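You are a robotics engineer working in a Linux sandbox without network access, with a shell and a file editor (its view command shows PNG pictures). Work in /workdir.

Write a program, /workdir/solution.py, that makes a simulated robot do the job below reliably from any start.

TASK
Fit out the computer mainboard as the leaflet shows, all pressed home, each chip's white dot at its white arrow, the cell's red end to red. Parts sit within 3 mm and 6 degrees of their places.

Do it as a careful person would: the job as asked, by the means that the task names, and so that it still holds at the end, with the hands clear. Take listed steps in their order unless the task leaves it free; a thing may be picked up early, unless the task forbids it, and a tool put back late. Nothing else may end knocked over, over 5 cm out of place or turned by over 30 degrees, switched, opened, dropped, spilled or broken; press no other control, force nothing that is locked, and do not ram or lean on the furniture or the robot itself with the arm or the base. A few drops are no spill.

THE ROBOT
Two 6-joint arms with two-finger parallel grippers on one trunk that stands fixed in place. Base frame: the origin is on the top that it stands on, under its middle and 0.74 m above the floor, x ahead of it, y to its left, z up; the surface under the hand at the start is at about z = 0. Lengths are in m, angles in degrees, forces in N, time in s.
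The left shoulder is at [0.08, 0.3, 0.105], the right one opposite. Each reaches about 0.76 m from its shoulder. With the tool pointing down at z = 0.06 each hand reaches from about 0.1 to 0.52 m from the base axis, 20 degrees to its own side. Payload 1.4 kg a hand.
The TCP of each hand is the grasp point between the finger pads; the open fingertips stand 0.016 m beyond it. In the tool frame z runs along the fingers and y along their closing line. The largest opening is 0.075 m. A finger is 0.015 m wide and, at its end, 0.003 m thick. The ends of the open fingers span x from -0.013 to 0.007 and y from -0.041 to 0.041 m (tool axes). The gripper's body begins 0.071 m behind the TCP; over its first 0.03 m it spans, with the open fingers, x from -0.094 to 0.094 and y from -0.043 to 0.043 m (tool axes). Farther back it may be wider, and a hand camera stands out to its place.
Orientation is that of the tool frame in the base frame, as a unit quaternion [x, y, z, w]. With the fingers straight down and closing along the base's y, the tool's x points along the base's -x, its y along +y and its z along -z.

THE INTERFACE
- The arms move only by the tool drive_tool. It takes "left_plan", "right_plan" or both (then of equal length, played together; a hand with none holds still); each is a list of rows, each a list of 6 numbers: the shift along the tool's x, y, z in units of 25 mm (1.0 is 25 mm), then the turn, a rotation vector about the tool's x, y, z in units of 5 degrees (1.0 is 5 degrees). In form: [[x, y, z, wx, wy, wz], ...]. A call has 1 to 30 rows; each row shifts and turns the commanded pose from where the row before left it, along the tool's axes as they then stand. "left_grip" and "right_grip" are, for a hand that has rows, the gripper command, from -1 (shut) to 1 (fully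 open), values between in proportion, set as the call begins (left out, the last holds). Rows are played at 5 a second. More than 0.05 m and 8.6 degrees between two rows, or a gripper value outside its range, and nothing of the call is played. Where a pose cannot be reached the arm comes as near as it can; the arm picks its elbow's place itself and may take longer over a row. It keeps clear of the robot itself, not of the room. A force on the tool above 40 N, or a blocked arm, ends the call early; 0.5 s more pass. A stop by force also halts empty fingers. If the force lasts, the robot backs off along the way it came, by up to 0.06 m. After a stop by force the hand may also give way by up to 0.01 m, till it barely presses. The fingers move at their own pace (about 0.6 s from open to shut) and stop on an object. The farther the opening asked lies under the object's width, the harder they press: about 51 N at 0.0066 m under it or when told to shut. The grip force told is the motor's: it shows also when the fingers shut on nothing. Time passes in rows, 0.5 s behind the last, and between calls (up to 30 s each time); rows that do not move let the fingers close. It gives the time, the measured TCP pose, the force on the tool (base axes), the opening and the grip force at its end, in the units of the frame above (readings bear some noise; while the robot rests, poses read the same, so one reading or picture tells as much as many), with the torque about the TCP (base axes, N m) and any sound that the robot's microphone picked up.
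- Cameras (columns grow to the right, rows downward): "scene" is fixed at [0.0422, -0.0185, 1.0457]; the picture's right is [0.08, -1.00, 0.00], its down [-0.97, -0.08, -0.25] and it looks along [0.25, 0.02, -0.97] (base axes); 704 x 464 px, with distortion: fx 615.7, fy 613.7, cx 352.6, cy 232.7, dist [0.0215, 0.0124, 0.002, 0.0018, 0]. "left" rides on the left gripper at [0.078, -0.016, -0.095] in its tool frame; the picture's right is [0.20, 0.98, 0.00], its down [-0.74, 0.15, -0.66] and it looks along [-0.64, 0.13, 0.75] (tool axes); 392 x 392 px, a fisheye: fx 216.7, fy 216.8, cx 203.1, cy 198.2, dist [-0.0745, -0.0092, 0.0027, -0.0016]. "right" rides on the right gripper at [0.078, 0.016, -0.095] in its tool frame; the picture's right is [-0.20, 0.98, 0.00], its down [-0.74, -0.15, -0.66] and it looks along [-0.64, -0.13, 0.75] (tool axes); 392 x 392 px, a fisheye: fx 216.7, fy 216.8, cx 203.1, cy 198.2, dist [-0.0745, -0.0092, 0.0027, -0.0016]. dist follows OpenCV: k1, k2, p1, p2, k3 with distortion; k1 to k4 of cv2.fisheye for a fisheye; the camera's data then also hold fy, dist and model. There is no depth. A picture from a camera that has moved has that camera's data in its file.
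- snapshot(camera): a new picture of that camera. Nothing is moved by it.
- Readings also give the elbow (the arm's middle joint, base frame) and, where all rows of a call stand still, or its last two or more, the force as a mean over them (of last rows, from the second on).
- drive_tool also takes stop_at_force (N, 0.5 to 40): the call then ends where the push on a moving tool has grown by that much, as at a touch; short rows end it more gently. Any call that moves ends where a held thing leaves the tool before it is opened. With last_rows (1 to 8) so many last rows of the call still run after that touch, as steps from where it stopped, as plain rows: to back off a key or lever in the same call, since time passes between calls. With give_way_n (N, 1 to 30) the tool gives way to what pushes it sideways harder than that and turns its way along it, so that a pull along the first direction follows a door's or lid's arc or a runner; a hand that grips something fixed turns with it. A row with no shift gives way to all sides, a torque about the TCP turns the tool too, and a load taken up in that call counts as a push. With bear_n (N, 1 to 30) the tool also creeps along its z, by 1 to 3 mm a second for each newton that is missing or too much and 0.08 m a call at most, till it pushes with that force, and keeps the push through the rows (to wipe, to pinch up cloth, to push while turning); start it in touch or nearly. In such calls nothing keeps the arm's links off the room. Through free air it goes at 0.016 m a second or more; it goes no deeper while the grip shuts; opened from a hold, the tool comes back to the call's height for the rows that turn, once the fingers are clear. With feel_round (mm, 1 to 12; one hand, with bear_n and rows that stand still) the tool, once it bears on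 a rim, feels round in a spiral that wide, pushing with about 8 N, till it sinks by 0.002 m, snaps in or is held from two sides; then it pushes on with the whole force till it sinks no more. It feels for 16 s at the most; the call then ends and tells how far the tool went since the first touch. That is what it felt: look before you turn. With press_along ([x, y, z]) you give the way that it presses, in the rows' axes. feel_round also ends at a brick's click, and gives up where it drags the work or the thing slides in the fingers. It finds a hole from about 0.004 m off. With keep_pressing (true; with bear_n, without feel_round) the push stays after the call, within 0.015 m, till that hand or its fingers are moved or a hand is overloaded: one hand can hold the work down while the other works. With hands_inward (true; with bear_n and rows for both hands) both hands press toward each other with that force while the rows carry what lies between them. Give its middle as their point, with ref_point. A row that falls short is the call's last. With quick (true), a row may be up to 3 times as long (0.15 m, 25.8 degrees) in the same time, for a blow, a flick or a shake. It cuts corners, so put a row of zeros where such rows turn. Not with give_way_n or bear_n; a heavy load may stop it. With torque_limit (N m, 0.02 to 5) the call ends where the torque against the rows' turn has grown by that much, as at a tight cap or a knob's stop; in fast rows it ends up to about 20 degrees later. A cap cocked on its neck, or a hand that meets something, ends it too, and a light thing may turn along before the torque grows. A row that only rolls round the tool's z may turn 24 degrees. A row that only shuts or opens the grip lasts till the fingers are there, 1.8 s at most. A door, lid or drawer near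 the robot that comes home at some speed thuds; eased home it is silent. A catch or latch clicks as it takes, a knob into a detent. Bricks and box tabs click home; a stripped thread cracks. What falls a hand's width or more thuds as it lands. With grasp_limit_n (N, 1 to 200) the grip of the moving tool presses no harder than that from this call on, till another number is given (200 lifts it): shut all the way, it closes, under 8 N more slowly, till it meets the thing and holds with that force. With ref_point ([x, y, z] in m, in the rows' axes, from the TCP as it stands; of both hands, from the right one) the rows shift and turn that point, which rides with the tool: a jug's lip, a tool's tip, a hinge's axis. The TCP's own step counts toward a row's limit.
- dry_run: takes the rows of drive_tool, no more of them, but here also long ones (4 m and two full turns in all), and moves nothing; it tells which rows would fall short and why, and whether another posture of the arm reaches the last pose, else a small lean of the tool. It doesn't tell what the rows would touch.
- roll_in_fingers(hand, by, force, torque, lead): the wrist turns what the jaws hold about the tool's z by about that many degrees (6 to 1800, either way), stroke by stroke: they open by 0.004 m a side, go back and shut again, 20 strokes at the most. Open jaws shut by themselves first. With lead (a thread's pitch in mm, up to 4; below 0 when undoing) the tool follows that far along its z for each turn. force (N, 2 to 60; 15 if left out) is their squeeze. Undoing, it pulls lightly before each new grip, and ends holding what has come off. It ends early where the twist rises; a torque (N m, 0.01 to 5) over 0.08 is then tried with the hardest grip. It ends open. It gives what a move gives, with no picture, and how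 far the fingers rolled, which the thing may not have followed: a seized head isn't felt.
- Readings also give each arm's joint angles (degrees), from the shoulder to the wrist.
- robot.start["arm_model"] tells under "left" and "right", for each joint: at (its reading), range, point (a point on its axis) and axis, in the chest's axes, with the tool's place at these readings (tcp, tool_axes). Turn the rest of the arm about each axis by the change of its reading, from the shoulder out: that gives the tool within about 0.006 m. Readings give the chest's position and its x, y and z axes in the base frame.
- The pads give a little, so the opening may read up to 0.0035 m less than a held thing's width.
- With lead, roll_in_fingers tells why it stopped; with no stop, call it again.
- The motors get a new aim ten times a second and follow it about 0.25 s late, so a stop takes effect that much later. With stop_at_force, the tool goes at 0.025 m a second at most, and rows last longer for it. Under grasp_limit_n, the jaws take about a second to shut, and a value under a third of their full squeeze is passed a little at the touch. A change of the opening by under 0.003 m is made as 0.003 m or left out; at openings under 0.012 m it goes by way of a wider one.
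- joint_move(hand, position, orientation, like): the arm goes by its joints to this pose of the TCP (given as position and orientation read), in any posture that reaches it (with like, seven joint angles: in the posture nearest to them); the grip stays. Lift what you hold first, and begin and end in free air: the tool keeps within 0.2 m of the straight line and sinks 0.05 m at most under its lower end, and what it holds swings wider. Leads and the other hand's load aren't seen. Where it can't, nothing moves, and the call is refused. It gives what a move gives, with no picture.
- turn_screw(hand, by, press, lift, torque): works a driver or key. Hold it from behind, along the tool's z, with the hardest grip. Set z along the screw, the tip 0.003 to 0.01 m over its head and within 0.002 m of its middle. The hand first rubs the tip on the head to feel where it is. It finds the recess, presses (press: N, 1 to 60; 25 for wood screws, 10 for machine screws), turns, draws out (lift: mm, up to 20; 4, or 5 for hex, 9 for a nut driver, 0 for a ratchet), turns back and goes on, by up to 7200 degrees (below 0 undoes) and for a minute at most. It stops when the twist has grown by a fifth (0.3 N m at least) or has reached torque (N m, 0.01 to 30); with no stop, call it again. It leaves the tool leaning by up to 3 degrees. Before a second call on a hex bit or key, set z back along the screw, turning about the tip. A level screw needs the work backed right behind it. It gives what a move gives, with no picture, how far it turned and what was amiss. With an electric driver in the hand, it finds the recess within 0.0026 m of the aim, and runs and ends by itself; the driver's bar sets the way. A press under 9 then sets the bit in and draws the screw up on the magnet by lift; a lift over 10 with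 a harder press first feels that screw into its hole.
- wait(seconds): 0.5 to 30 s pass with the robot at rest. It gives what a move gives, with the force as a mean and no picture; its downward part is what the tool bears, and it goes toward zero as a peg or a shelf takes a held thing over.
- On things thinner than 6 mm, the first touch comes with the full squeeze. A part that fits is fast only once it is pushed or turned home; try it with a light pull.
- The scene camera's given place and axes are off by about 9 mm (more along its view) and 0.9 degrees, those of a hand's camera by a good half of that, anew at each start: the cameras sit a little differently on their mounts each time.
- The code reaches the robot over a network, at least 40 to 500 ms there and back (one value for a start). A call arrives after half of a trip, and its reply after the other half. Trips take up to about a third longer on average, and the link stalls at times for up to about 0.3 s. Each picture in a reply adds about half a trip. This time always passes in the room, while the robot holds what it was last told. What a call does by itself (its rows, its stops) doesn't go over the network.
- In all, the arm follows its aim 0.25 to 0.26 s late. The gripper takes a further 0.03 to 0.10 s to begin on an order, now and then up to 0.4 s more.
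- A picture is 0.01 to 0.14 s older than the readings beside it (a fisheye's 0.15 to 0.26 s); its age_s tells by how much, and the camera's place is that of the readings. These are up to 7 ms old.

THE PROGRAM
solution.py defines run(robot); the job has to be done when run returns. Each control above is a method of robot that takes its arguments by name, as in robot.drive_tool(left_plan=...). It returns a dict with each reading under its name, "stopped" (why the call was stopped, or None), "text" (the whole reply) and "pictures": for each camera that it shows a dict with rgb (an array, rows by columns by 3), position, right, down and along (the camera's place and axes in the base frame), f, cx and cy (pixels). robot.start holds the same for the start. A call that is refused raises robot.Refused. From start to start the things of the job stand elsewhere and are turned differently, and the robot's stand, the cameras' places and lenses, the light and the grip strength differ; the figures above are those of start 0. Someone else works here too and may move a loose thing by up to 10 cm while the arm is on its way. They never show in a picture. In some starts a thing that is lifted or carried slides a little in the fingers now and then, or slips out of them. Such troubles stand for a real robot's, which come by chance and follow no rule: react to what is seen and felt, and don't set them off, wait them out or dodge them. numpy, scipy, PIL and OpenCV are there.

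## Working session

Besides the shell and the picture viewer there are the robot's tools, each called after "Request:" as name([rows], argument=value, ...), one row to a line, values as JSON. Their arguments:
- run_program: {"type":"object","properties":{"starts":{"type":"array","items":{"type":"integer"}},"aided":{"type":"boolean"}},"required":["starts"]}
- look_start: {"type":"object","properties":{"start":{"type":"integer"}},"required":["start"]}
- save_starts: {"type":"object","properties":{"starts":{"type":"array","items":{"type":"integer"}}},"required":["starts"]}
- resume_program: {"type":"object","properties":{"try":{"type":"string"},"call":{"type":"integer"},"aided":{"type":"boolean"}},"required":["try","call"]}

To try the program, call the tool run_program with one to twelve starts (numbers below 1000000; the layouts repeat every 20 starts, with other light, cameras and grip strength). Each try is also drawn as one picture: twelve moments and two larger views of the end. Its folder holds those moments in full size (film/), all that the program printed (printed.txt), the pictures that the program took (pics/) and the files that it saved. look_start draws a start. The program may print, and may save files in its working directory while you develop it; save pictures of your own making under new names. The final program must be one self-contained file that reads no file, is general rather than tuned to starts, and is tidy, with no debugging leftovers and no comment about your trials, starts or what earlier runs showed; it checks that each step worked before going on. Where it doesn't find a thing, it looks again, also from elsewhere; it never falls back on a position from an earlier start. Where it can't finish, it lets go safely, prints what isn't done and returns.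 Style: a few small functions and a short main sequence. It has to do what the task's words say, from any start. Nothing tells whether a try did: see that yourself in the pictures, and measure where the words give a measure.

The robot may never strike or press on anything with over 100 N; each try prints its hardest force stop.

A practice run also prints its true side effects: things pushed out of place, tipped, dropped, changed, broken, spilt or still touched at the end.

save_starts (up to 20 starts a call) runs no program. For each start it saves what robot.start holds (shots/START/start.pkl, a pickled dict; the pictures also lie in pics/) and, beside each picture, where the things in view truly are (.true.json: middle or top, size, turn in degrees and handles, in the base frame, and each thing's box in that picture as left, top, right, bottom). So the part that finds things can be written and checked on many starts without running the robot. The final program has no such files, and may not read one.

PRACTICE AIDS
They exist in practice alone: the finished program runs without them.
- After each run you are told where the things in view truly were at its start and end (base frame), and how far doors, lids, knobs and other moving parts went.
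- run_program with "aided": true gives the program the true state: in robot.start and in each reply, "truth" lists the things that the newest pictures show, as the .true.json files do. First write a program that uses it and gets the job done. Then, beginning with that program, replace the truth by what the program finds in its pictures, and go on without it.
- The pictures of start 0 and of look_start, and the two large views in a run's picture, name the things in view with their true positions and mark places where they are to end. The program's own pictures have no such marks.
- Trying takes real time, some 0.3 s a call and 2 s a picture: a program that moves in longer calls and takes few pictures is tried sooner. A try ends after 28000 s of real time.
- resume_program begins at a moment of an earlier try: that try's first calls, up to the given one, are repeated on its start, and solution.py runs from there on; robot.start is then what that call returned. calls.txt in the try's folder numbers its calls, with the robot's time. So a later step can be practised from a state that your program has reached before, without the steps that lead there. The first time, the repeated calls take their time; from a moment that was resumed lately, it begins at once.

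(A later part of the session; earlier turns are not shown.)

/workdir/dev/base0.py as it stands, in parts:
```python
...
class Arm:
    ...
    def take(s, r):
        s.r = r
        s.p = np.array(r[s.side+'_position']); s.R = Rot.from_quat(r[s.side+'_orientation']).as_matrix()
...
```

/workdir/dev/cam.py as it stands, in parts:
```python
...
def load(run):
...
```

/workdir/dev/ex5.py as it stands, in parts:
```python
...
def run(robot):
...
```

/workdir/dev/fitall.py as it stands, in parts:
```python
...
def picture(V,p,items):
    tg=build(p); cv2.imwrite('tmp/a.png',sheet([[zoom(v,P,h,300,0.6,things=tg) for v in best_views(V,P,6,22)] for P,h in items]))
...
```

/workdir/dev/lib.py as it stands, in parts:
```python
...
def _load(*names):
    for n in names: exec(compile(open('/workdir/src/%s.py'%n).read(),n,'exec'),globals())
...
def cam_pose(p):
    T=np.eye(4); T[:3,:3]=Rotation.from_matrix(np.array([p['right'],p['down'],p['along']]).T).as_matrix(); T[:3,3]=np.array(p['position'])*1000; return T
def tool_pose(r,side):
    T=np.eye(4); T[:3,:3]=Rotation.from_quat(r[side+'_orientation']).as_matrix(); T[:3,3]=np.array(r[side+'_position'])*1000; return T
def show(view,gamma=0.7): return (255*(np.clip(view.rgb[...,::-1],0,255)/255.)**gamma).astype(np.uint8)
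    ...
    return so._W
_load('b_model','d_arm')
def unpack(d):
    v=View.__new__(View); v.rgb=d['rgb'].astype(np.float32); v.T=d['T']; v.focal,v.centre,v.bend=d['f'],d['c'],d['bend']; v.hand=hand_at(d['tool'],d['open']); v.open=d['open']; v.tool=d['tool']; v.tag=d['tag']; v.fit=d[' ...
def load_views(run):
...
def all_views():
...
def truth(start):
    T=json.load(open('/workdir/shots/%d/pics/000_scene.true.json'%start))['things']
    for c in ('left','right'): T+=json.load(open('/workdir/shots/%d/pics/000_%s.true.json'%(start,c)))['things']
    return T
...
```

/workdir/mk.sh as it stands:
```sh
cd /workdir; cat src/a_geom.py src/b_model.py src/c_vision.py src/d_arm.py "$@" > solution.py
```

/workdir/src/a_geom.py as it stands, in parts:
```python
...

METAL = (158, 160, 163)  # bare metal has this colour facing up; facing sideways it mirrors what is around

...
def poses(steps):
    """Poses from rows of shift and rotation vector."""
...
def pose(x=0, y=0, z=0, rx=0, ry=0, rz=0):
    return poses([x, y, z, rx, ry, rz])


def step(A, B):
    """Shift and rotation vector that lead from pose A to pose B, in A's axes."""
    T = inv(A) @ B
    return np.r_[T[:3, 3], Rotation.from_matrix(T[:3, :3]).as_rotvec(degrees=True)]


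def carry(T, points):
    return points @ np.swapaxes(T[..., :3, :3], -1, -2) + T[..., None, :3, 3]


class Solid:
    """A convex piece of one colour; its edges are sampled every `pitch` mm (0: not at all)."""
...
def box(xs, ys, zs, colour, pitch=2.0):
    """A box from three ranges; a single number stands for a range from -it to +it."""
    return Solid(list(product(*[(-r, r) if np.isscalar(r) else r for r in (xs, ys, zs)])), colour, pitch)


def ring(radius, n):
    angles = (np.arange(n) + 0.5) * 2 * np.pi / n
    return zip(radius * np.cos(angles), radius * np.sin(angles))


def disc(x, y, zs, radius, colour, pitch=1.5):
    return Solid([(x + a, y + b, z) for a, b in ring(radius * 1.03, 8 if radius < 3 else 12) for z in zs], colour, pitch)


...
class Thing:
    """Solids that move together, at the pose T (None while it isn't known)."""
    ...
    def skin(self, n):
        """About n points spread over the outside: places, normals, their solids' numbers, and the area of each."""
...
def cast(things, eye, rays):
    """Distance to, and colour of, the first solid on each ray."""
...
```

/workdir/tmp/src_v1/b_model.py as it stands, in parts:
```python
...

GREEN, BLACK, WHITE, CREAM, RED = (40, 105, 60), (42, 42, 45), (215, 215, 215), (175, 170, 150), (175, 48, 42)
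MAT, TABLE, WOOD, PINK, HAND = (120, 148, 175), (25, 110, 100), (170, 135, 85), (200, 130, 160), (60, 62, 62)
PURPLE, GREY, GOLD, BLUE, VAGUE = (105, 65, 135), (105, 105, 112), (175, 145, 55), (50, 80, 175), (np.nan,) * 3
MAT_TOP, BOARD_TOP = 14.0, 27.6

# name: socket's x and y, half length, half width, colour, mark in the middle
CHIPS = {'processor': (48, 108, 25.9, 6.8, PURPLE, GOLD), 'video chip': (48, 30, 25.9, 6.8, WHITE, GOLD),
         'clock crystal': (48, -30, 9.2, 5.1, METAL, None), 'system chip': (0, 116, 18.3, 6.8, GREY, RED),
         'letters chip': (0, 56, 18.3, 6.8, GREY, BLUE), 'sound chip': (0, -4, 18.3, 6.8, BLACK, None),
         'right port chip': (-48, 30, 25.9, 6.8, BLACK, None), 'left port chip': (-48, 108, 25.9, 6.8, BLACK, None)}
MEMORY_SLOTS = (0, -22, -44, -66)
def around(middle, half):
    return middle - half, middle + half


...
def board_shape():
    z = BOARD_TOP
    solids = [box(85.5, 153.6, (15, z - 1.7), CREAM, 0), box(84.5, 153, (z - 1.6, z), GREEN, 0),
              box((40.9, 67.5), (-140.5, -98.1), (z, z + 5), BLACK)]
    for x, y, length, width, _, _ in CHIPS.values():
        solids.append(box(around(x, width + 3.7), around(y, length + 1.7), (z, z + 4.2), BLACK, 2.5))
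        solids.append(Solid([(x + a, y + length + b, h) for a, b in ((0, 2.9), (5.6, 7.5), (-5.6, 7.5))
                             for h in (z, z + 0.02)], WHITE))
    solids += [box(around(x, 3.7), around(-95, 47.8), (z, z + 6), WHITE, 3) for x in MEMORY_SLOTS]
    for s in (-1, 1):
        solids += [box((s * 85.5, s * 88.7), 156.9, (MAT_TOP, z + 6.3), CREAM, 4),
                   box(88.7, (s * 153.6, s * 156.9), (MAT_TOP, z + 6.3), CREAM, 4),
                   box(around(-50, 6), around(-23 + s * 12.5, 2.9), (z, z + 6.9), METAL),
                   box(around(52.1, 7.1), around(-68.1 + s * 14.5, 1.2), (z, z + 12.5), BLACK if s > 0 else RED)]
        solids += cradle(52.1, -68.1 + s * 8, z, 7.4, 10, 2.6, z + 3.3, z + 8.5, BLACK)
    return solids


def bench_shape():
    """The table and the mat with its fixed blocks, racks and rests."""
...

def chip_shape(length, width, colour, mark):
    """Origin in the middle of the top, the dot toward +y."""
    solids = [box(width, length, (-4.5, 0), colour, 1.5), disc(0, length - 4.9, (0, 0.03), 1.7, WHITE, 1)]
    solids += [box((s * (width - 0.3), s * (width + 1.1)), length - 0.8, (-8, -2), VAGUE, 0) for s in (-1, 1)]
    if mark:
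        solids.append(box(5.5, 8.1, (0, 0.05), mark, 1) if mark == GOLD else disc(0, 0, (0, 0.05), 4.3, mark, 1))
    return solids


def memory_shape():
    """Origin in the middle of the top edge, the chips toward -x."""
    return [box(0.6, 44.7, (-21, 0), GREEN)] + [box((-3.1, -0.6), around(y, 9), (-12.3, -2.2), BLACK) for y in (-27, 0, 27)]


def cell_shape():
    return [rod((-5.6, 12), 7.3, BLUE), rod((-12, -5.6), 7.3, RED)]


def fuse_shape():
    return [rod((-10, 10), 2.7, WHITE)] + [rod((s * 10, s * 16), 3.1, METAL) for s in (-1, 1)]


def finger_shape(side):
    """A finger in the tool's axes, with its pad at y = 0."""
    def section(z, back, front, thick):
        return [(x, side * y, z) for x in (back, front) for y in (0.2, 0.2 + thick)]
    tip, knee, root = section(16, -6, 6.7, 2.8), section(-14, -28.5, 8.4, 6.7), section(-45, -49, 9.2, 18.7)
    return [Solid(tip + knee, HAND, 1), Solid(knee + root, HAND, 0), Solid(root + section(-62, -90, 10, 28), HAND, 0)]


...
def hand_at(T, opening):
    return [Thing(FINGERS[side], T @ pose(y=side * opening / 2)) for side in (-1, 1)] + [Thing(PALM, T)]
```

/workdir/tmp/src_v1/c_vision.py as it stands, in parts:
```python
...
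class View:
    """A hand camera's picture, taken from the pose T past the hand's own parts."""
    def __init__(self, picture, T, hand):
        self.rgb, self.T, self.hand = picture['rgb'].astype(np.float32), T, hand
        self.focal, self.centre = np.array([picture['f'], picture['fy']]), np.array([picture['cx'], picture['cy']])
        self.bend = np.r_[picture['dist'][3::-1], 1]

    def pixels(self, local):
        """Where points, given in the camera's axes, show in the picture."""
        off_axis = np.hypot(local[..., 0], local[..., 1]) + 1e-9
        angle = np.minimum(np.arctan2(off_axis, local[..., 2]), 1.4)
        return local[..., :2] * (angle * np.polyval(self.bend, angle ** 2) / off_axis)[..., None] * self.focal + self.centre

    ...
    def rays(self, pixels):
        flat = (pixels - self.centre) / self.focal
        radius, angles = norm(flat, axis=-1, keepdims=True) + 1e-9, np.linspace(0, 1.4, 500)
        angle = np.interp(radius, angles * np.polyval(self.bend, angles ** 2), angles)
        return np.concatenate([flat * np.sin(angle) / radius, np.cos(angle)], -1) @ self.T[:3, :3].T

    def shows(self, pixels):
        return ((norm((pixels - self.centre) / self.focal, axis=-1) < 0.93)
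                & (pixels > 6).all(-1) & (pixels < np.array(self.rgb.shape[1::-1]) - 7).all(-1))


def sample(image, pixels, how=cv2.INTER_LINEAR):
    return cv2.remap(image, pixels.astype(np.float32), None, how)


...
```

View /workdir/start0/pics/000_scene.png

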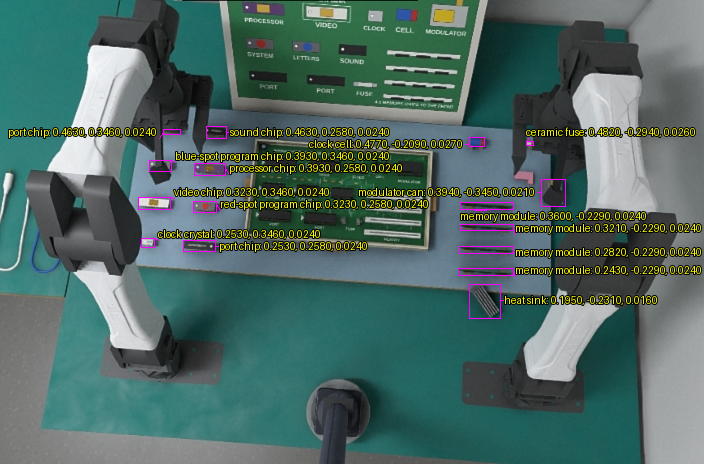

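```bash
cd /workdir; cat > dev/loose.py <<'E'
exec(open('/workdir/dev/lib.py').read())
OFF={1:(-50,50),2:(0,-100),5:(0,-100),10:(0,50),12:(0,50),13:(-50,-100),17:(-50,0)}
for st in range(20):
    kit=np.array([363,26,0])+np.r_[OFF.get(st,(0,0)),0]
    seen=set()
    out=[]
    for t in truth(st):
        if t['name'] in('modulator can','heat sink') and t['name'] not in seen:
            seen.add(t['name']); c=np.array(t['centre'])*1000-kit
            out.append('%s kit(%4.0f %4.0f %3.0f) yaw %4.0f tilt %3.0f z %s'%(t['name'][:4],*c,t['yaw'],t['tilt'],[round(1000*z) for z in t['foot_top_z']]))
    print(st,OFF.get(st,(0,0)),' | '.join(sorted(out)))
E
python dev/loose.py; cat runs/007_start3/printed.txt | cut -c1-220 | tail -75
```

```text
0 (0, 0) heat kit(-168 -257  16) yaw -139 tilt  15 z [0, 31] | modu kit(  31 -371  21) yaw -175 tilt  21 z [3, 39]
1 (-50, 50) heat kit( 166 -267  16) yaw  160 tilt  15 z [0, 32] | modu kit(  30 -341  27) yaw  -15 tilt   6 z [13, 41]
2 (0, -100) heat kit(  32 -383  16) yaw  -93 tilt  15 z [0, 32] | modu kit( -72 -362  23) yaw  -39 tilt  13 z [7, 39]
3 (0, 0) heat kit(-100 -351  21) yaw -105 tilt   4 z [10, 32] | modu kit(  88 -427  12) yaw -131 tilt 180 z [0, 24]
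4 (0, 0) heat kit(  31 -278  23) yaw   86 tilt   0 z [14, 32] | modu kit( -51 -352  23) yaw  144 tilt  13 z [7, 39]
5 (0, -100) heat kit(-176 -335  10) yaw  -74 tilt  90 z [0, 19] | modu kit(  -5 -364  23) yaw  118 tilt  13 z [7, 39]
6 (0, 0) heat kit( -75 -366  20) yaw  153 tilt  15 z [7, 34] | modu kit( 140 -382  13) yaw    5 tilt   6 z [-1, 27]
7 (0, 0) heat kit( 162 -322  10) yaw   84 tilt  90 z [0, 19] | modu kit(-100 -347  23) yaw  101 tilt  13 z [7, 39]
8 (0, 0) heat kit( -81 -386  10) yaw   10 tilt  90 z [0, 19] | modu kit(  41 -301  27) yaw  -81 tilt   6 z [13, 41]
9 (0, 0) heat kit(-144  -86  20) yaw   24 tilt   7 z [8, 32] | modu kit(  39 -280  23) yaw   -6 tilt  13 z [7, 39]
10 (0, 50) heat kit(-169 -224   9) yaw   99 tilt   0 z [0, 18] | modu kit(  30 -348  24) yaw   90 tilt  17 z [7, 41]
11 (0, 0) heat kit( -33 -344  23) yaw   46 tilt   0 z [14, 32] | modu kit( 165 -279  17) yaw  157 tilt  17 z [-2, 36]
12 (0, 50) heat kit(  -5 -379  17) yaw   47 tilt  20 z [-1, 34] | modu kit(-175 -129   9) yaw -166 tilt  13 z [-7, 25]
13 (-50, -100) heat kit(  42 -282  23) yaw  151 tilt   0 z [14, 32] | modu kit( -14 -381  17) yaw  -51 tilt  22 z [-5, 39]
14 (0, 0) heat kit(-107 -333  23) yaw  -21 tilt   0 z [14, 32] | modu kit( -18 -375  19) yaw   39 tilt  26 z [-4, 42]
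15 (0, 0) heat kit( 169 -274   9) yaw -102 tilt   0 z [0, 18] | modu kit( -26 -399   9) yaw  116 tilt  13 z [-7, 25]
16 (0, 0) heat kit( 138 -379  17) yaw   61 tilt  18 z [-1, 34] | modu kit( -84 -349  23) yaw  123 tilt  13 z [7, 39]
17 (-50, 0) heat kit(  55 -235  23) yaw  -90 tilt   0 z [14, 32] | modu kit(  39 -389  18) yaw    2 tilt  90 z [0, 36]
18 (0, 0) heat kit( 154 -380   9) yaw   45 tilt   0 z [0, 18] | modu kit( -58 -343  23) yaw   87 tilt  13 z [7, 39]
19 (0, 0) heat kit(  95 -390  16) yaw   57 tilt  15 z [0, 31] | modu kit(   1 -373  21) yaw -129 tilt  41 z [-7, 48]
  look high [ 0.69  0.24 -0.75  0.12 -0.02  0.1 ] 0.75 756
  in hand [-0.13  0.18  0.02  0.01  0.01 -0.1 ] 0.77 30
  look over [-0.07 -0.06  0.13  0.06  0.01 -0.03] 0.73 697
  in hand [-0.15  0.11  0.01 -0.03  0.   -0.04] 0.45 23
over     n=379 t=712 [ 1.24 -0.11  5.94  0.    0.06 -0.09] a-r [-1.11 -1.5   0.07] F [ 2.1  1.3 -0.1] o 2.8 
feel     n=380 t=719 [-0.29 -1.93 -1.6   0.9  -1.47 -0.22] a-r [0. 0. 0.] F [-0.05  1.48  9.81] o 2.8 the right tool went since the first touch: [-0.0007, 0.0, -0.005] | heard: snap | stopped in row 3 (right hand): it sa
rest     n=381 t=721 [-0.21 -1.49 -1.8   0.98 -1.39 -0.19] a-r [-0.2 -0.3  0.2] F [-2.55 -2.4  -0.83] o 2.8 
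  look in [-0.75  0.22  0.03 -0.09 -0.07 -0.19] 0.69 651
  in hand [-0.01  0.14  0.03  0.02  0.   -0.03] 0.75 36
  look after [0.24 0.37 0.18 0.02 0.05 0.04] 0.73 728
  SEAT after [-0.36 -0.06 -1.08  0.03 -0.58  0.01] 0.78 53
after    n=385 t=725 [-45.52 -96.61  73.34] a-r [-0.57  0.44  5.79] F [-1.48 -0.92 -1.82] o 12.9 
===== memory3 0 0 bear
lean 0
  look  [-0.41 -0.82  0.4  -0.17  0.02  0.02] 0.56 488
  look pre [ 0.12 -0.45  0.08 -0.01  0.04  0.05] 0.45 305
  part [-0.57 -0.39 -0.   -0.   -0.   -0.15] 0.45 50
grip     n=395 t=742 [-0.34 -1.63 -0.64] a-r [ 0.19 -1.04 -0.26] F [-0.95 -0.95 -0.29] o 3.0 
  look lifted [0.16 0.29 0.16 0.15 0.03 0.08] 0.60 442
  in hand [-0.02  0.22  0.04 -0.04 -0.03 -0.02] 0.81 57
lifted   n=397 t=744 [-118.77 -254.83   71.9 ] a-r [-0.02 -0.7   1.63] F [-0.1  -0.46 -1.76] o 2.8 
  look high [ 0.89  0.39 -0.55  0.12 -0.03 -0.07] 0.68 737
  in hand [-0.07  0.29  0.03 -0.   -0.   -0.03] 0.87 40
  look over [ 0.02 -0.28  0.11 -0.01  0.01  0.02] 0.68 686
  in hand [-0.23 -0.08 -0.02 -0.    0.01 -0.1 ] 0.57 31
over     n=402 t=751 [ 0.24 -0.25  7.49 -0.03  0.03 -0.18] a-r [-3.17 -0.64 -1.67] F [-0.2 -1.1 -0.1] o 2.8 
bear     n=403 t=757 [-0.91 -1.7  -3.92  0.78 -2.39 -0.17] a-r [0. 0. 0.] F [ 0.64  2.35 19.8 ] o 2.8 heard: snap
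rest     n=404 t=759 [-0.91 -1.61 -3.92  0.7  -2.47 -0.17] a-r [ 0.  -0.1  0. ] F [-0.92  1.68 25.27] o 2.8 
  look in [-0.86 -0.05 -1.74  0.03 -0.15 -0.17] 0.61 589
  in hand [0.07 0.12 0.03 0.01 0.   0.04] 0.71 35
  look after [ 0.89 -0.41  1.14 -0.05  0.03  0.19] 0.61 551
  SEAT after [-0.15 -0.09 -1.52  0.1   0.87  0.53] 0.72 49
after    n=408 t=763 [-66.98 -93.8   43.73] a-r [-1.11 -1.5  34.79] F [-3.94 -3.6   3.25] o 12.9 
===== fuse 0 0 feel
lean 0
  look  [ 0.  0.  0. -0. -0. -0.] 0.39 234
  look pre [ 0.  0.  0.  0. -0. -0.] 0.39 240
  part [ 2.42 -0.01  0.    0.    0.   -0.06] 0.71 34
grip     n=423 t=788 [-2.38  3.41  2.83] a-r [ 45.32 -12.4   24.9 ] F [-5.02  3.38 -3.27] o 0.0 stops so far: 1
  look lifted [ 0.  0.  0.  0.  0. -0.] 0.37 231
  in hand [-0. -0. -0.  0.  0. -0.] 0.00 0
lifted   n=425 t=790 [ 155.1  -327.87   98.38] a-r [-0.54 -0.82 -2.78] F [-3.87  0.07 -1.57] o 0.0 stops so far: 1
  look high [-1.11  2.22  0.73  0.16 -0.3   0.68] 0.54 655
  in hand [ 0.  0.  0. -0.  0.  0.] 0.00 0
  look over [-0.29  0.27 -0.01  0.06 -0.12 -0.02] 0.55 656
  in hand [-0. -0. -0.  0. -0. -0.] 0.07 1
over     n=440 t=813 [-0.67  0.32  7.73 -0.17 -0.    0.01] a-r [-6.73  5.69 11.04] F [-0.9 -1.1 -1.1] o 0.0 stops so far: 1
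feel     n=441 t=832 [ 0.64  0.13  3.77  0.08 -0.89 -0.8 ] a-r [0. 0. 0.] F [-1.02 -0.13  9.94] o 0.0 the right tool went since the first touch: [0.0001, 0.0001, 0.0] | stops so far: 1
rest     n=442 t=834 [ 0.54  0.12  3.67  0.08 -0.89 -0.64] a-r [0.1 0.  0.1] F [-2.43 -1.7  11.26] o 0.0 stops so far: 1
  look in [-0.15  0.8  -1.01  0.07  0.12 -0.27] 0.50 597
  in hand [-0. -0. -0.  0. -0. -0.] 0.14 2
  look after [ 0.2  -0.39  0.87 -0.08 -0.05  0.14] 0.53 567
  SEAT after [-0.01  0.03  1.28  0.28  0.    0.01] 0.09 3
after    n=446 t=839 [-48.96 -15.43  43.96] a-r [-0.1  -4.73 30.29] F [-4.29 -4.77 -0.95] o 15.2 stops so far: 1
===== cell 0 0 feel
lean -8
  look  [ 0.21  0.13 -0.42 -0.55  0.31 -0.33] 0.47 337
  look pre [-0.13  0.03 -0.23  0.06  0.02 -0.03] 0.48 278
  part [ 0.15 -0.43 -0.    0.    0.    0.  ] 0.55 24
grip     n=460 t=862 [ 0.13 -0.45  1.71] a-r [-3.93 -0.36 -0.78] F [-0.49 -0.41 -0.07] o 19.8 stops so far: 1
  look lifted [ 0.52 -0.96  1.05  0.25 -0.06 -0.09] 0.46 216
  in hand [-0.38 -0.33 -0.13  0.21  0.    0.03] 0.47 20
lifted   n=462 t=864 [ 115.77 -238.14   40.04] a-r [-2.57  0.2  29.21] F [ -7.01  -2.86 -13.63] o 19.8 stops so far: 1
  look high [ 0.36 -0.3  -0.9  -0.19  0.19  0.07] 0.43 423
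  in hand [-0.02  0.02  0.   -0.   -0.   -0.01] 0.17 5
  look over [-0.34  0.12  0.05 -0.03  0.01  0.05] 0.41 373
  in hand [-0.15  0.04 -0.    0.   -0.   -0.03] 0.17 5
over     n=476 t=884 [-0.59  0.07 12.75  0.04  0.17 -0.  ] a-r [-1.45  0.09  2.22] F [0.  0.3 0.6] o 12.9 stops so far: 1
feel     n=477 t=891 [ 1.74  1.66  3.23  2.08 -2.67 -0.08] a-r [0. 0. 0.] F [ 2.33  2.44 10.14] o 12.9 the right tool went since the first touch: [0.0004, -0.0003, -0.005] | stops so far: 1 | stopped in row 3 (right hand
rest     n=478 t=892 [ 1.77  1.71  3.13  2.08 -2.67 -0.08] a-r [ 0.  -0.1  0.1] F [-0.04  0.41  1.05] o 12.9 stops so far: 1
  look in [ 0.32 -0.14 -0.    0.02 -0.15 -0.03] 0.42 361
  in hand [ 0.01  0.01  0.   -0.   -0.   -0.  ] 0.22 5
  look after [-0.  0.  0.  0.  0. -0.] 0.39 400
  SEAT after [ 2.23 -0.06 -0.58  0.6  -0.07 -0.75] 0.76 35
after    n=482 t=897 [ 53.53 -68.91  75.81] a-r [0.1  0.74 2.99] F [-2.87 -2.18 -1.31] o 23.7 stops so far: 1
```

```bash
cd /workdir; python - <<'E'
import re
s=open('src/b_model.py').read()
s=s.replace("""MAT_TOP, BOARD_TOP = 14.0, 27.6
""","""YELLOW, DARK, NAVY = (215, 185, 60), (70, 70, 70), (35, 45, 95)
MAT_TOP, BOARD_TOP = 14.0, 27.6
""")
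s=s.replace("""    solids += [box(around(x, 3.7), around(-95, 47.8), (z, z + 6), WHITE, 3) for x in MEMORY_SLOTS]
""","""    solids += [box(around(x, 3.7), around(-95, 47.8), (z, z + 6), WHITE, 3) for x in MEMORY_SLOTS]
    solids += [disc(73, y, (z, z + 12), 3.8, NAVY, 0) for y in (142, -1, -41)]
""")
s=s.replace("""def chip_shape(""","""def room_shape():
    \"\"\"The leaflet's stand and the wall.\"\"\"
    return [Solid([(x, y, z) for x, z in ((158, 0), (336, 270), (345, 0)) for y in (-217, 217)], VAGUE, 0),
            box(900, (-600, -515), (0, 900), VAGUE, 0)]


def chip_shape(""")
s=s.replace("""def finger_shape(""","""def modulator_shape():
    jack = Solid([(x, a - 11.75, b - 9.4) for a, b in ring(4.4, 12) for x in (13.75, 21.1)], GOLD, 1)
    return [box(13.75, 21.7, (-19, 0), METAL, 1.2), box((-8.75, 8.3), (-5.9, 18.4), (0, 0.05), YELLOW, 1),
            box(around(-7.8, 0.7), (-4.4, 16.8), (-24, -19), GOLD, 1), jack]


def sink_shape():
    \"\"\"The gaps between the fins count as dark stripes.\"\"\"
    return ([box(9.6, 25.9, (-12.4, 0), METAL, 1.2), box(9.5, 28.5, (-14.2, -12.4), METAL, 1.2)]
            + [box(around(x, 1.4), 25.95, (-12, 0.05), DARK, 1.2) for x in (-6.66, -2.22, 2.22, 6.66)]
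            + [box(6, (s * 26.4, s * 28.5), (-18, -14.2), METAL, 1) for s in (-1, 1)])


def finger_shape(""")
open('src/b_model.py','w').write(s)
E
cat > dev/colstat.py <<'E'
exec(open('/workdir/dev/lib.py').read())
REST={'processor':(30,232,0),'video chip':(-40,320,0),'clock crystal':(-110,320,0),'system chip':(-40,232,0),'letters chip':(30,320,0),'sound chip':(100,232,0),'right port chip':(100,320,0),'left port chip':(-110,232,180)}
scene=[Thing(board_shape(),pose()),Thing(bench_shape(),pose()),Thing(room_shape(),pose())]
for n,c in CHIPS.items(): scene.append(Thing(chip_shape(*c[2:]),pose(REST[n][0],REST[n][1]+.3,28.8,rz=REST[n][2])))
for i in range(4): scene.append(Thing(memory_shape(),pose(-1-39.08*i,-255.7,14,ry=-3.57)@pose(z=21)))
scene+=[Thing(cell_shape(),pose(114.7,-235.5,26.9)),Thing(fuse_shape(),pose(118.3,-320.9,27.3))]
names={v:k for k,v in list(globals().items()) if isinstance(v,tuple) and len(v)==3 and k.isupper() and isinstance(v[0],int)}
MIX=np.array([[1/3,1/3,1/3],[.707,0,-.707],[-.408,.816,-.408]]).T
sh=lambda c:np.log(np.asarray(c,float)+12)@MIX
AV=[v for v in all_views() if v.run[:3] in('003','004') and v.fit>.5]
from collections import defaultdict
R=defaultdict(lambda:defaultdict(list)); tints=defaultdict(list)
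g=np.stack(np.meshgrid(np.arange(0,392,2),np.arange(0,392,2)),-1).astype(float)
for v in AV[::2]:
    d,c=cast(scene+v.hand,v.T[:3,3],v.rays(g).reshape(-1,3)); c=c.reshape(196,196,3); ok=v.shows(g); S=sh(v.rgb[::2,::2])
    m=(c==MAT).all(2)&ok
    if m.sum()<500: continue
    t=np.median(S[m],0)-sh(MAT); tints[v.run,v.side].append(t)
    for col,n in names.items():
        m=cv2.erode(((c==col).all(2)&ok).astype(np.uint8),np.ones((2,2)))>0
        if m.any(): R[n][v.run,v.side].append(S[m]-t-sh(col))
for k,t in tints.items(): print(k,len(t),np.mean(t,0),np.std(t,0))
for n,D in R.items():
    A=np.vstack([np.vstack(x) for x in D.values()]); q=np.percentile(A,[10,50,90],axis=0)
    col=[c for c in names if names[c]==n][0]
    print('%-7s n=%7d'%(n,len(A)),'b',q[:,0],'c1',q[:,1],'c2',q[:,2],'->',(np.exp((sh(col)+q[1])@inv(MIX))-12).round(),col)
E
python dev/colstat.py
```

```text
('003_start0', 'left') 6 [-0.02  0.05  0.01] [0.04 0.   0.  ]
('003_start0', 'right') 6 [-0.32  0.03  0.01] [0.14 0.01 0.  ]
('004_start14', 'left') 12 [-0.05  0.09  0.03] [0.1  0.01 0.  ]
('004_start14', 'right') 17 [-0.12  0.03  0.02] [0.04 0.   0.  ]
('004_start18', 'left') 12 [-0.1  -0.04  0.03] [0.07 0.   0.  ]
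('004_start18', 'right') 18 [-0.27  0.01  0.01] [0.08 0.   0.  ]
METAL   n=    755 b [-0.59 -0.17  0.31] c1 [-0.08 -0.05 -0.02] c2 [-0.01  0.    0.03] -> [127. 134. 141.] (158, 160, 163)
GREEN   n= 175677 b [-0.32  0.    0.54] c1 [-0.13 -0.01  0.13] c2 [-0.39 -0.14 -0.  ] -> [43. 92. 65.] (40, 105, 60)
BLACK   n=  64367 b [-0.42  0.03  0.44] c1 [-0.1  -0.04  0.07] c2 [-0.01  0.01  0.14] -> [42. 44. 48.] (42, 42, 45)
WHITE   n=   9783 b [-0.52 -0.04  0.21] c1 [-0.07 -0.05 -0.03] c2 [-0.01 -0.    0.03] -> [198. 205. 212.] (215, 215, 215)
CREAM   n=  25122 b [-0.84 -0.21  0.23] c1 [-0.13 -0.08 -0.04] c2 [-0.02 -0.01  0.02] -> [132. 134. 127.] (175, 170, 150)
MAT     n= 442013 b [-0.27  0.    0.1 ] c1 [-0.01 -0.    0.02] c2 [-0.01  0.    0.01] -> [120. 148. 176.] (120, 148, 175)
TABLE   n= 331639 b [-0.29  0.02  0.41] c1 [0.01 0.11 0.71] c2 [-0.52 -0.14 -0.08] -> [ 31. 100. 100.] (25, 110, 100)
WOOD    n=   9725 b [-0.63 -0.17  0.19] c1 [-0.53 -0.19 -0.13] c2 [-0.07 -0.04  0.  ] -> [124. 107.  83.] (170, 135, 85)
HAND    n= 629018 b [-0.55 -0.06  0.97] c1 [-0.15 -0.06 -0.03] c2 [-0.03 -0.01  0.06] -> [53. 57. 61.] (60, 62, 62)
NAVY    n=   1059 b [-0.52  0.2   0.79] c1 [-0.11  0.35  0.51] c2 [0.13 0.18 0.35] -> [56. 69. 83.] (35, 45, 95)
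RED     n=   1016 b [-0.9  -0.05  0.28] c1 [-0.64 -0.17  0.05] c2 [-0.06  0.04  0.22] -> [142.  47.  45.] (175, 48, 42)
PINK    n=   3482 b [-0.49  0.08  0.12] c1 [-0.08 -0.03 -0.02] c2 [0.01 0.03 0.06] -> [211. 145. 176.] (200, 130, 160)
PURPLE  n=   1646 b [-0.36 -0.01  0.11] c1 [-0.03 -0.01  0.02] c2 [0.11 0.15 0.27] -> [ 96.  74. 126.] (105, 65, 135)
GREY    n=   1885 b [-0.26  0.06  0.24] c1 [-0.14 -0.04  0.  ] c2 [-0.07 -0.01  0.  ] -> [109. 111. 124.] (105, 105, 112)
GOLD    n=    875 b [-0.53 -0.23  0.12] c1 [-0.42 -0.06  0.04] c2 [-0.22 -0.05  0.  ] -> [133. 108.  45.] (175, 145, 55)
BLUE    n=   1446 b [-0.1   0.1   0.27] c1 [-0.07  0.02  0.23] c2 [0.02 0.05 0.07] -> [ 56.  94. 188.] (50, 80, 175)
```

```bash
cd /workdir; python - <<'E'
s=open('src/b_model.py').read()
a=s.index("GREEN, BLACK, WHITE"); b=s.index("MAT_TOP, BOARD_TOP")
s=s[:a]+"""GREEN, BLACK, WHITE, CREAM, RED = (42, 96, 63), (42, 44, 48), (206, 212, 219), (162, 163, 152), (165, 52, 49)
MAT, TABLE, WOOD, PINK, HAND = (120, 148, 175), (29, 102, 100), (155, 130, 95), (205, 141, 171), (55, 59, 62)
PURPLE, GREY, GOLD, BLUE, VAGUE = (98, 73, 128), (107, 110, 122), (165, 135, 55), (54, 90, 184), (np.nan,) * 3
YELLOW, DARK = (210, 183, 62), (68, 71, 75)
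"""+s[b:]
s=s.replace("3.8, NAVY, 0)","3.8, VAGUE, 0)")
open('src/b_model.py','w').write(s)
s=open('src/a_geom.py').read()
s=s.replace("METAL = (158, 160, 163)","METAL = (153, 159, 166)")
open('src/a_geom.py','w').write(s)
s=open('src/c_vision.py').read()
s=s.replace("""        self.bend = np.r_[picture['dist'][3::-1], 1]
""","""        self.bend, self.tint = np.r_[picture['dist'][3::-1], 1], np.zeros(3)
""")
open('src/c_vision.py','w').write(s)
open('src/c_region.py','w').write('''# ---------------------------------------------------------------- finding things by their colours

WAYS = Rotation.random(300, 0).apply([0, 0, 1])
COARSE = np.dstack(np.meshgrid(*[np.arange(98) * 4 + 1.5] * 2))


def shades(rgb):
    """Brightness and two hues, on a log scale."""
    return np.log(np.add(rgb, 12.0)) @ np.array([[0.333, 0.707, -0.408], [0.333, 0, 0.816], [0.333, -0.707, -0.408]])


def likeness(seen, colour):
    """How well the shades suit a face of the colour, be it in light, shadow or glare."""
    own = shades(colour)
    strength, (a, b) = norm(own[1:]), own[1:] / norm(own[1:])
    widths = np.array([0.5 if colour == METAL else 0.35, 0.05 + 0.25 * strength, 0.045 + 0.06 * strength])
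    off = (seen - own) @ np.array([[1, 0, 0], [0, a, -b], [0, b, a]]) / widths
    return (1 + (off ** 2).sum(-1) / 6) ** -4.5 / (1000 * widths.prod())


def backdrop(view, scene):
    """The colours that the known things give the picture, coarsely; not a number where that is unknown."""
    colours = cast(scene + view.hand, view.T[:3, 3], view.rays(COARSE).reshape(-1, 3))[1].reshape(98, 98, 3)
    colours[(colours == HAND).all(2) | ~view.shows(COARSE)] = np.nan
    return colours


def tint_of(view, scene):
    """The camera's colour cast, told by the mat."""
    mat = (backdrop(view, scene) == MAT).all(2)
    return np.median(shades(sample(view.rgb, COARSE)[mat]), 0) - shades(MAT) if mat.sum() > 150 else view.tint


def evidence(view, colours, scene):
    """For each colour a map from 1 (the pixel has it, and the scene doesn't explain that) to -1."""
    seen, behind = shades(cv2.GaussianBlur(view.rgb, (0, 0), 0.7)) - view.tint, backdrop(view, scene)

    def widened(mask, by):
        return cv2.dilate(np.kron(np.uint8(mask), np.ones((4, 4), np.uint8)), np.ones((by, by))) > 0

    usual = np.zeros(seen.shape[:2])
    for colour in np.unique(behind[~np.isnan(behind[..., 0])], axis=0):
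        there = widened((behind == colour).all(2), 7)
        usual[there] = np.maximum(usual[there], likeness(seen[there], tuple(colour)))
    own = np.array([likeness(seen, colour) for colour in colours])
    return np.where(widened(np.isnan(behind[..., 0]), 3), np.nan, (own - usual - 0.004) / (own + usual + 0.012))


class Looks:
    """Coloured points on a thing's outside, and how much each of them shows in each of the WAYS."""

    def __init__(self, thing, n):
        points, normals, owners, area = thing.skin(n)
        plain = [solid.colour != VAGUE for solid in thing.solids]
        self.points, self.normals, owners = (a[np.take(plain, owners)] for a in (points, normals, owners))
        self.colours = sorted({thing.solids[k].colour for k in owners})
        self.paint = np.array([self.colours.index(thing.solids[k].colour) for k in owners])
        self.mirrors = np.array([colour == METAL for colour in self.colours])[self.paint]
        self.middle, alone = (thing.low.min(0) + thing.high.max(0)) / 2, [Thing(thing.solids, pose())]
        telling = np.array([2 if colour in (GOLD, YELLOW, RED, BLUE) else 1 for colour in self.colours])[self.paint]
        self.shown = np.zeros((len(WAYS), len(owners)), np.float32)
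        for shown, way in zip(self.shown, WAYS):
            rays = self.points - 3000 * way
            free = cast(alone, 3000 * way, rays / norm(rays, axis=1, keepdims=True))[0] > norm(rays, axis=1) - 0.3
            shown[:] = np.maximum(self.normals @ way, 0) * free * telling * area

    def score(self, Ts, views, maps):
        """How far the views bear out each of the poses, and how much of the thing they could show."""
        total, area = np.zeros((2, len(Ts)))
        dull = ~self.mirrors | (Ts[:, 2, :3] @ self.normals.T > 0.6)
        for view, values in zip(views, maps):
            local = carry(np.float32(inv(view.T) @ Ts), np.float32(self.points))
            to_eye = np.einsum('ni,nij->nj', view.T[:3, 3] - Ts[:, :3, 3], Ts[:, :3, :3]) - self.middle
            x, y = np.moveaxis(np.clip(view.pixels(local) + 0.5, 0, 391).astype(int), -1, 0)
            found = values[self.paint, y, x]
            weight = self.shown[(to_eye @ WAYS.T).argmax(1)] * dull * ~np.isnan(found) * 150 ** 2 / (local ** 2).sum(2)
            total, area = total + (weight * np.nan_to_num(found)).sum(1), area + weight.sum(1)
        return total, area


def search(looks, views, maps, Ts, shake, lay=lambda Ts: Ts):
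    """Climb from the trial poses to the best one; `lay` puts poses on the ground. Also tells how well it fits."""
    rng = np.random.default_rng(0)

    def score(Ts):
        return np.concatenate([looks.score(Ts[i:i + 500], views, maps)[0] for i in range(0, len(Ts), 500)])

    Ts = lay(Ts)
    scores = score(Ts)
    for keep, size in ((60, 1), (50, 0.8), (40, 0.6), (25, 0.5), (15, 0.4), (10, 0.3), (6, 0.2), (3, 0.12)):
        best = Ts[np.argsort(-scores)[:keep]]
        steps = rng.normal(size=(len(best), 20 + 200 // keep, 6)) * shake * size
        steps[:, 0] = 0
        pivots = poses(np.c_[carry(best, looks.middle[None])[:, 0], np.zeros((len(best), 3))])
        children = lay((pivots[:, None] @ poses(steps.reshape(-1, 6)).reshape(*steps.shape[:2], 4, 4)
                        @ (inv(pivots) @ best)[:, None]).reshape(-1, 4, 4))
        scores = score(children).reshape(len(best), -1)
        Ts, scores = children[scores.argmax(1) + scores.shape[1] * np.arange(len(best))], scores.max(1)
    total, area = looks.score(Ts[[scores.argmax()]], views, maps)
    return Ts[scores.argmax()], total[0] / (area[0] + 30)


''')
s=open('dev/lib.py').read()
s=s.replace("_load('b_model','d_arm')","_load('b_model','c_region','d_arm')\nOFF={1:(-50,50),2:(0,-100),5:(0,-100),10:(0,50),12:(0,50),13:(-50,-100),17:(-50,0)}\ndef kit_of(st): return np.array([363.,26,0])+np.r_[OFF.get(st%20,(0,0)),0]")
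s=s.replace("v.open=d['open'];","v.open=d['open']; v.tint=np.zeros(3);")
open('dev/lib.py','w').write(s)
E
echo 'cd /workdir; cat src/a_geom.py src/b_model.py src/c_vision.py src/c_region.py src/d_arm.py "$@" > solution.py' > mk.sh
cat > dev/tkit.py <<'E'
exec(open('/workdir/dev/lib.py').read())
t=time.time()
kit=Thing(board_shape()+bench_shape()[1:]); table=Thing(bench_shape()[:1],pose())
looks=Looks(kit,2500); print(len(looks.points),looks.colours,time.time()-t)
for st in range(20):
    s=pickle.load(open('/workdir/shots/%d/start.pkl'%st,'rb')); t=time.time()
    V=[View(s['pictures'][k],cam_pose(s['pictures'][k]),hand_at(tool_pose(s,k),75)) for k in ('left','right')]
    maps=[evidence(v,looks.colours,[table]) for v in V]
    Ts=poses([(x,y,0,0,0,0) for x in range(200,520,20) for y in range(-200,220,20)])
    T,q=search(looks,V,maps,Ts,[12,12,0,0,0,3])
    print(st,step(pose(*kit_of(st)),T),'%.2f %.1fs'%(q,time.time()-t))
E
python dev/tkit.py
```

```text
1481 [(42, 44, 48), (42, 96, 63), (120, 148, 175), (155, 130, 95), (162, 163, 152), (165, 52, 49), (205, 141, 171), (206, 212, 219)] 0.91914963722229
0 [-1.92 -3.08  0.    0.    0.    0.2 ] 0.73 1.4s
1 [-4.71  0.26  0.    0.    0.    0.83] 0.72 1.4s
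2 [-0.32  2.98  0.    0.    0.   -0.5 ] 0.66 1.5s
3 [ 0.06 -8.43  0.    0.    0.   -0.77] 0.63 1.4s
4 [ 7.09 -5.48  0.    0.    0.    0.79] 0.64 1.4s
5 [-2.93  4.01  0.    0.    0.   -1.32] 0.69 1.3s
6 [-12.61   7.97   0.     0.     0.    -1.19] 0.72 1.4s
7 [ 5.56  1.57 -0.    0.    0.   -0.71] 0.73 1.4s
8 [ 4.01 -3.2   0.    0.    0.    1.43] 0.59 1.4s
9 [-15.5   -7.79   0.     0.     0.    -2.26] 0.67 1.4s
10 [-7.24  1.22  0.    0.    0.   -2.43] 0.76 1.4s
11 [-12.66   5.48   0.     0.     0.    -0.47] 0.67 1.4s
12 [-0.66 -9.59  0.    0.    0.    1.13] 0.72 1.5s
13 [ 8.15 -2.23  0.    0.    0.   -5.04] 0.57 1.4s
14 [ -8.7  -11.93   0.     0.     0.    -2.65] 0.67 1.6s
15 [0.35 1.86 0.   0.   0.   1.22] 0.63 1.3s
16 [ 0.61 -2.06  0.    0.    0.   -0.28] 0.61 1.4s
17 [-1.23  3.05  0.    0.    0.    1.19] 0.70 1.4s
18 [-3.21  0.29  0.    0.    0.    1.33] 0.71 1.3s
19 [ 3.91 -1.72  0.    0.    0.    0.23] 0.68 1.3s
```

```bash
cd /workdir; cat > dev/tparts.py <<'E'
exec(open('/workdir/dev/lib.py').read())
REST={'processor':(30,232,0),'video chip':(-40,320,0),'clock crystal':(-110,320,0),'system chip':(-40,232,0),'letters chip':(30,320,0),'sound chip':(100,232,0),'right port chip':(100,320,0),'left port chip':(-110,232,180)}
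scene=[Thing(board_shape(),pose()),Thing(bench_shape(),pose()),Thing(room_shape(),pose())]
AV=[v for v in all_views() if v.fit>.5]
P={n:Thing(chip_shape(*c[2:])) for n,c in CHIPS.items()}
Lk={n:Looks(p,500) for n,p in P.items()}
RT=np.array([pose(r[0],r[1]+.3,28.8,rz=r[2]) for r in REST.values()])
for run in ('003_start0','004_start14','004_start18'):
    V=[v for v in AV if v.run==run and v.side=='left' and v.T[1,3]>180]
    print(run,[tuple(v.tool[:3,3].round().astype(int).tolist()) for v in V])
    V=V[:3]
    for v in V: v.tint=tint_of(v,scene)
    for n in P:
        t=time.time(); maps=[evidence(v,Lk[n].colours,scene) for v in V]
        a,b=Lk[n].score(RT,V,maps)
        print('%-16s'%n,(a/(b+30)),a.round(),'%.1fs'%(time.time()-t))
E
python dev/tparts.py
```

```text
003_start0 [(25, 230, 66), (-110, 233, 66), (65, 271, 67), (-72, 275, 67), (-2, 276, 101)]
processor        [ 0.5  -0.3  -0.91 -0.59 -0.63 -0.47 -0.3  -0.37] [  773.  -630. -1014.  -877. -1404.  -526.  -455.  -528.] 0.1s
video chip       [-0.15  0.57 -0.84 -0.41 -0.37 -0.48 -0.3  -0.37] [-229. 1196. -936. -603. -819. -539. -455. -529.] 0.1s
clock crystal    [-0.32 -0.06  0.58 -0.03  0.09  0.49  0.67  0.58] [-100.  -27.  132.  -10.   39.  107.  210.  165.] 0.1s
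system chip      [-0.23  0.15 -0.46  0.5   0.37  0.22  0.41  0.35] [-232.  222. -316.  487.  536.  165.  407.  328.] 0.1s
letters chip     [-0.23  0.15 -0.45  0.3   0.6   0.23  0.42  0.36] [-233.  221. -312.  297.  863.  172.  418.  340.] 0.1s
sound chip       [-0.31 -0.52 -0.83 -0.13 -0.28  0.62  0.64  0.65] [-284. -662. -515. -113. -365.  417.  572.  549.] 0.1s
right port chip  [-0.3  -0.6  -0.87 -0.38 -0.5   0.22  0.6   0.6 ] [ -384. -1006.  -799.  -447.  -885.   198.   745.   698.] 0.1s
left port chip   [-0.3  -0.6  -0.87 -0.38 -0.5   0.22  0.6   0.6 ] [ -384. -1006.  -799.  -447.  -885.   198.   745.   698.] 0.1s
004_start14 [(1, 117, 77), (58, 192, 61), (-63, 198, 60), (-5, 257, 70), (-83, 274, 48), (-83, 275, 59), (-5, 275, 82), (89, 274, 70)]
processor        [ 0.52 -0.23 -0.78 -0.63 -0.74 -0.55 -0.12 -0.28] [ 1291.  -106.  -114. -1329.  -174.  -840.   -30.  -325.] 0.1s
video chip       [-0.08  0.78 -0.74 -0.41 -0.59 -0.54 -0.13 -0.26] [-200.  353. -108. -878. -140. -820.  -33. -293.] 0.1s
clock crystal    [-0.36 -0.05  0.    0.08  0.    0.59  0.11  0.7 ] [-192.   -4.    0.   31.    0.  188.    4.  170.] 0.1s
system chip      [-0.24  0.23  0.    0.56  0.36  0.21  0.65  0.47] [-400.   69.    0.  772.   36.  217.  106.  348.] 0.1s
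letters chip     [-0.24  0.23  0.    0.37  0.36  0.23  0.65  0.48] [-401.   69.    0.  519.   36.  232.  106.  360.] 0.1s
sound chip       [-0.37 -0.53  0.   -0.11 -0.26  0.47  0.66  0.66] [-536. -149.    0. -144.  -27.  423.  119.  440.] 0.1s
right port chip  [-0.37 -0.58 -0.8  -0.36 -0.59  0.07  0.73  0.58] [-712. -227. -137. -627. -142.   87.  186.  535.] 0.1s
left port chip   [-0.37 -0.58 -0.8  -0.36 -0.59  0.07  0.73  0.58] [-712. -227. -137. -627. -142.   87.  186.  535.] 0.1s
004_start18 [(-5, 108, 76), (-64, 187, 61), (55, 187, 61), (-3, 251, 71), (-82, 274, 60), (89, 275, 72), (-83, 274, 55), (-6, 275, 81)]
processor        [ 0.59 -0.51  0.   -0.64  0.   -0.53 -0.2  -0.29] [ 1212.   -66.     0. -1308.     0.  -611.   -24.  -358.] 0.1s
video chip       [-0.11  0.66  0.   -0.44  0.   -0.53 -0.24 -0.26] [-220.   86.    0. -904.    0. -611.  -30. -316.] 0.1s
clock crystal    [-0.37  0.    0.    0.05  0.    0.59  0.    0.72] [-145.    0.    0.   18.    0.  130.    0.  182.] 0.1s
system chip      [-0.27  0.07  0.    0.54  0.    0.27  0.    0.5 ] [-362.    3.    0.  682.    0.  198.    0.  396.] 0.1s
letters chip     [-0.27  0.07  0.    0.33  0.    0.29  0.    0.52] [-363.    3.    0.  422.    0.  208.    0.  408.] 0.1s
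sound chip       [-0.36 -0.16  0.   -0.13  0.    0.54  0.    0.66] [-433.   -6.    0. -150.    0.  347.    0.  461.] 0.1s
right port chip  [-0.36 -0.53  0.   -0.42  0.    0.03  0.73  0.58] [-609.  -83.    0. -698.    0.   27.  106.  564.] 0.1s
left port chip   [-0.36 -0.53  0.   -0.42  0.    0.03  0.73  0.58] [-609.  -83.    0. -698.    0.   27.  106.  564.] 0.1s
```

```bash
cd /workdir; python - <<'E'
s=open('src/c_region.py').read()
s=s.replace('''    """How well the shades suit a face of the colour, be it in light, shadow or glare."""''','''    """How likely the shades are on a face of the colour, be it in light, shadow or glare."""''')
s=s.replace("""    return np.where(widened(np.isnan(behind[..., 0]), 3), np.nan, (own - usual - 0.004) / (own + usual + 0.012))
""","""    floor = 0.05 * np.array([likeness(shades(colour), colour) for colour in colours])[:, None, None]
    return np.where(widened(np.isnan(behind[..., 0]), 3), np.nan, (own - usual - floor) / (own + usual + 1.5 * floor))
""")
open('src/c_region.py','w').write(s)
E
sed -i 's/    V=V\[:3\]/    V=V[:8]/' dev/tparts.py; python dev/tparts.py | cut -c1-150; python dev/tkit.py | cut -c1-70 | head -20
```

```text
003_start0 [(25, 230, 66), (-110, 233, 66), (65, 271, 67), (-72, 275, 67), (-2, 276, 101)]
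processor        [ 0.38 -0.37 -0.94 -0.67 -0.75 -0.68 -0.56 -0.59] [  823. -1311. -2334. -1533. -2504. -1059. -1224. -1244.] 0.2s
video chip       [-0.36  0.5  -0.87 -0.57 -0.54 -0.69 -0.61 -0.63] [ -770.  1791. -2158. -1304. -1810. -1075. -1320. -1331.] 0.2s
clock crystal    [-0.6  -0.39  0.51 -0.24 -0.18  0.12  0.34  0.23] [-249. -282.  244. -105. -121.   37.  146.   97.] 0.2s
system chip      [-0.56 -0.16 -0.52  0.43  0.21 -0.2   0.04 -0.05] [-787. -388. -814.  644.  450. -205.   56.  -66.] 0.2s
letters chip     [-0.56 -0.16 -0.51  0.17  0.5  -0.19  0.05 -0.03] [-791. -390. -801.  255. 1075. -191.   77.  -43.] 0.2s
sound chip       [-0.62 -0.66 -0.81 -0.26 -0.46  0.41  0.43  0.53] [ -786. -1396. -1129.  -348.  -880.   378.   541.   661.] 0.2s
right port chip  [-0.61 -0.7  -0.85 -0.46 -0.62  0.05  0.41  0.49] [-1068. -1986. -1699.  -840. -1639.    60.   716.   831.] 0.2s
left port chip   [-0.61 -0.7  -0.85 -0.46 -0.62  0.05  0.41  0.49] [-1068. -1986. -1699.  -840. -1639.    60.   716.   831.] 0.2s
004_start14 [(1, 117, 77), (58, 192, 61), (-63, 198, 60), (-5, 257, 70), (-83, 274, 48), (-83, 275, 59), (-5, 275, 82), (89, 274, 70)]
processor        [ 0.4  -0.27 -0.93 -0.72 -0.76 -0.73 -0.58 -0.57] [ 1998.  -790. -3006. -3030. -2149. -2087. -1036. -2665.] 0.4s
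video chip       [-0.29  0.59 -0.84 -0.58 -0.55 -0.72 -0.61 -0.6 ] [-1429.  1720. -2713. -2461. -1573. -2073. -1105. -2815.] 0.3s
clock crystal    [-0.63 -0.44  0.47 -0.16 -0.22  0.22  0.29  0.41] [-614. -261.  287. -122. -117.  117.   84.  364.] 0.3s
system chip      [-0.57 -0.16 -0.5   0.44  0.16 -0.15  0.09  0.09] [-1817.  -309. -1053.  1169.   297.  -273.   100.   268.] 0.3s
letters chip     [-0.57 -0.16 -0.5   0.2   0.42 -0.13  0.1   0.11] [-1825.  -314. -1042.   532.   763.  -243.   118.   327.] 0.3s
sound chip       [-0.63 -0.67 -0.8  -0.21 -0.44  0.34  0.4   0.46] [-1785. -1143. -1502.  -508.  -724.   574.   411.  1265.] 0.3s
right port chip  [-0.61 -0.69 -0.85 -0.43 -0.6  -0.    0.37  0.44] [-2392. -1607. -2257. -1478. -1395.   -10.   547.  1655.] 0.3s
left port chip   [-0.61 -0.69 -0.85 -0.43 -0.6  -0.    0.37  0.44] [-2392. -1607. -2257. -1478. -1395.   -10.   547.  1655.] 0.3s
004_start18 [(-5, 108, 76), (-64, 187, 61), (55, 187, 61), (-3, 251, 71), (-82, 274, 60), (89, 275, 72), (-83, 274, 55), (-6, 275, 81)]
processor        [ 0.46 -0.26 -0.92 -0.72 -0.73 -0.72 -0.57 -0.57] [ 2058.  -656. -2669. -2886. -1889. -1821.  -912. -2543.] 0.3s
video chip       [-0.3   0.59 -0.82 -0.58 -0.53 -0.71 -0.61 -0.61] [-1369.  1491. -2362. -2331. -1358. -1815.  -983. -2726.] 0.3s
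clock crystal    [-0.63 -0.49  0.45 -0.15 -0.21  0.21  0.29  0.37] [-523. -244.  257. -109. -109.   99.   84.  303.] 0.3s
system chip      [-0.59 -0.25 -0.53  0.49  0.18 -0.13  0.08  0.1 ] [-1681.  -411. -1053.  1226.   302.  -212.    73.   302.] 0.3s
letters chip     [-0.59 -0.26 -0.53  0.23  0.46 -0.11  0.09  0.12] [-1687.  -414. -1043.   567.   780.  -184.    89.   349.] 0.4s
sound chip       [-0.64 -0.67 -0.81 -0.25 -0.44  0.39  0.37  0.48] [-1644.  -942. -1419.  -581.  -677.   571.   325.  1220.] 0.3s
right port chip  [-0.62 -0.69 -0.86 -0.49 -0.58 -0.03  0.37  0.44] [-2277. -1404. -1989. -1627. -1195.   -53.   493.  1543.] 0.3s
left port chip   [-0.62 -0.69 -0.86 -0.49 -0.58 -0.03  0.37  0.44] [-2277. -1404. -1989. -1627. -1195.   -53.   493.  1543.] 0.3s
1481 [(42, 44, 48), (42, 96, 63), (120, 148, 175), (155, 130, 95), (16
0 [-1.87 -3.19  0.    0.    0.    0.3 ] 0.56 1.4s
1 [-8.62  1.56  0.    0.    0.   -1.63] 0.55 1.3s
2 [-0.03  2.98  0.    0.    0.   -0.57] 0.45 1.4s
3 [  0.77 -12.26   0.     0.     0.    -1.03] 0.41 1.3s
4 [ 8.79 -3.82  0.    0.    0.    0.55] 0.44 1.4s
5 [-2.54  3.17  0.    0.    0.   -1.15] 0.45 1.3s
6 [-11.55   8.24   0.     0.     0.    -1.13] 0.54 1.3s
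7 [ 4.78  1.62  0.    0.    0.   -0.68] 0.55 1.3s
8 [ 3.43 -3.31 -0.    0.    0.    1.59] 0.32 1.3s
9 [-16.53  -7.72   0.     0.     0.    -2.34] 0.50 1.3s
10 [-7.18 -0.38  0.    0.    0.   -2.46] 0.60 1.4s
11 [-13.74   5.28  -0.     0.     0.    -0.31] 0.43 1.3s
12 [-2.02 -9.58  0.    0.    0.    0.72] 0.55 1.4s
13 [-22.41   1.04   0.     0.     0.     9.08] 0.48 1.3s
14 [ -0.22 -11.67   0.     0.     0.    -1.85] 0.47 1.4s
15 [-1.13  2.1   0.    0.    0.    1.2 ] 0.40 1.4s
16 [ 0.49 -3.59  0.    0.    0.   -0.65] 0.35 1.5s
17 [4.47 2.94 0.   0.   0.   0.4 ] 0.54 1.4s
18 [-3.16  0.26  0.    0.    0.    1.29] 0.52 1.4s
```

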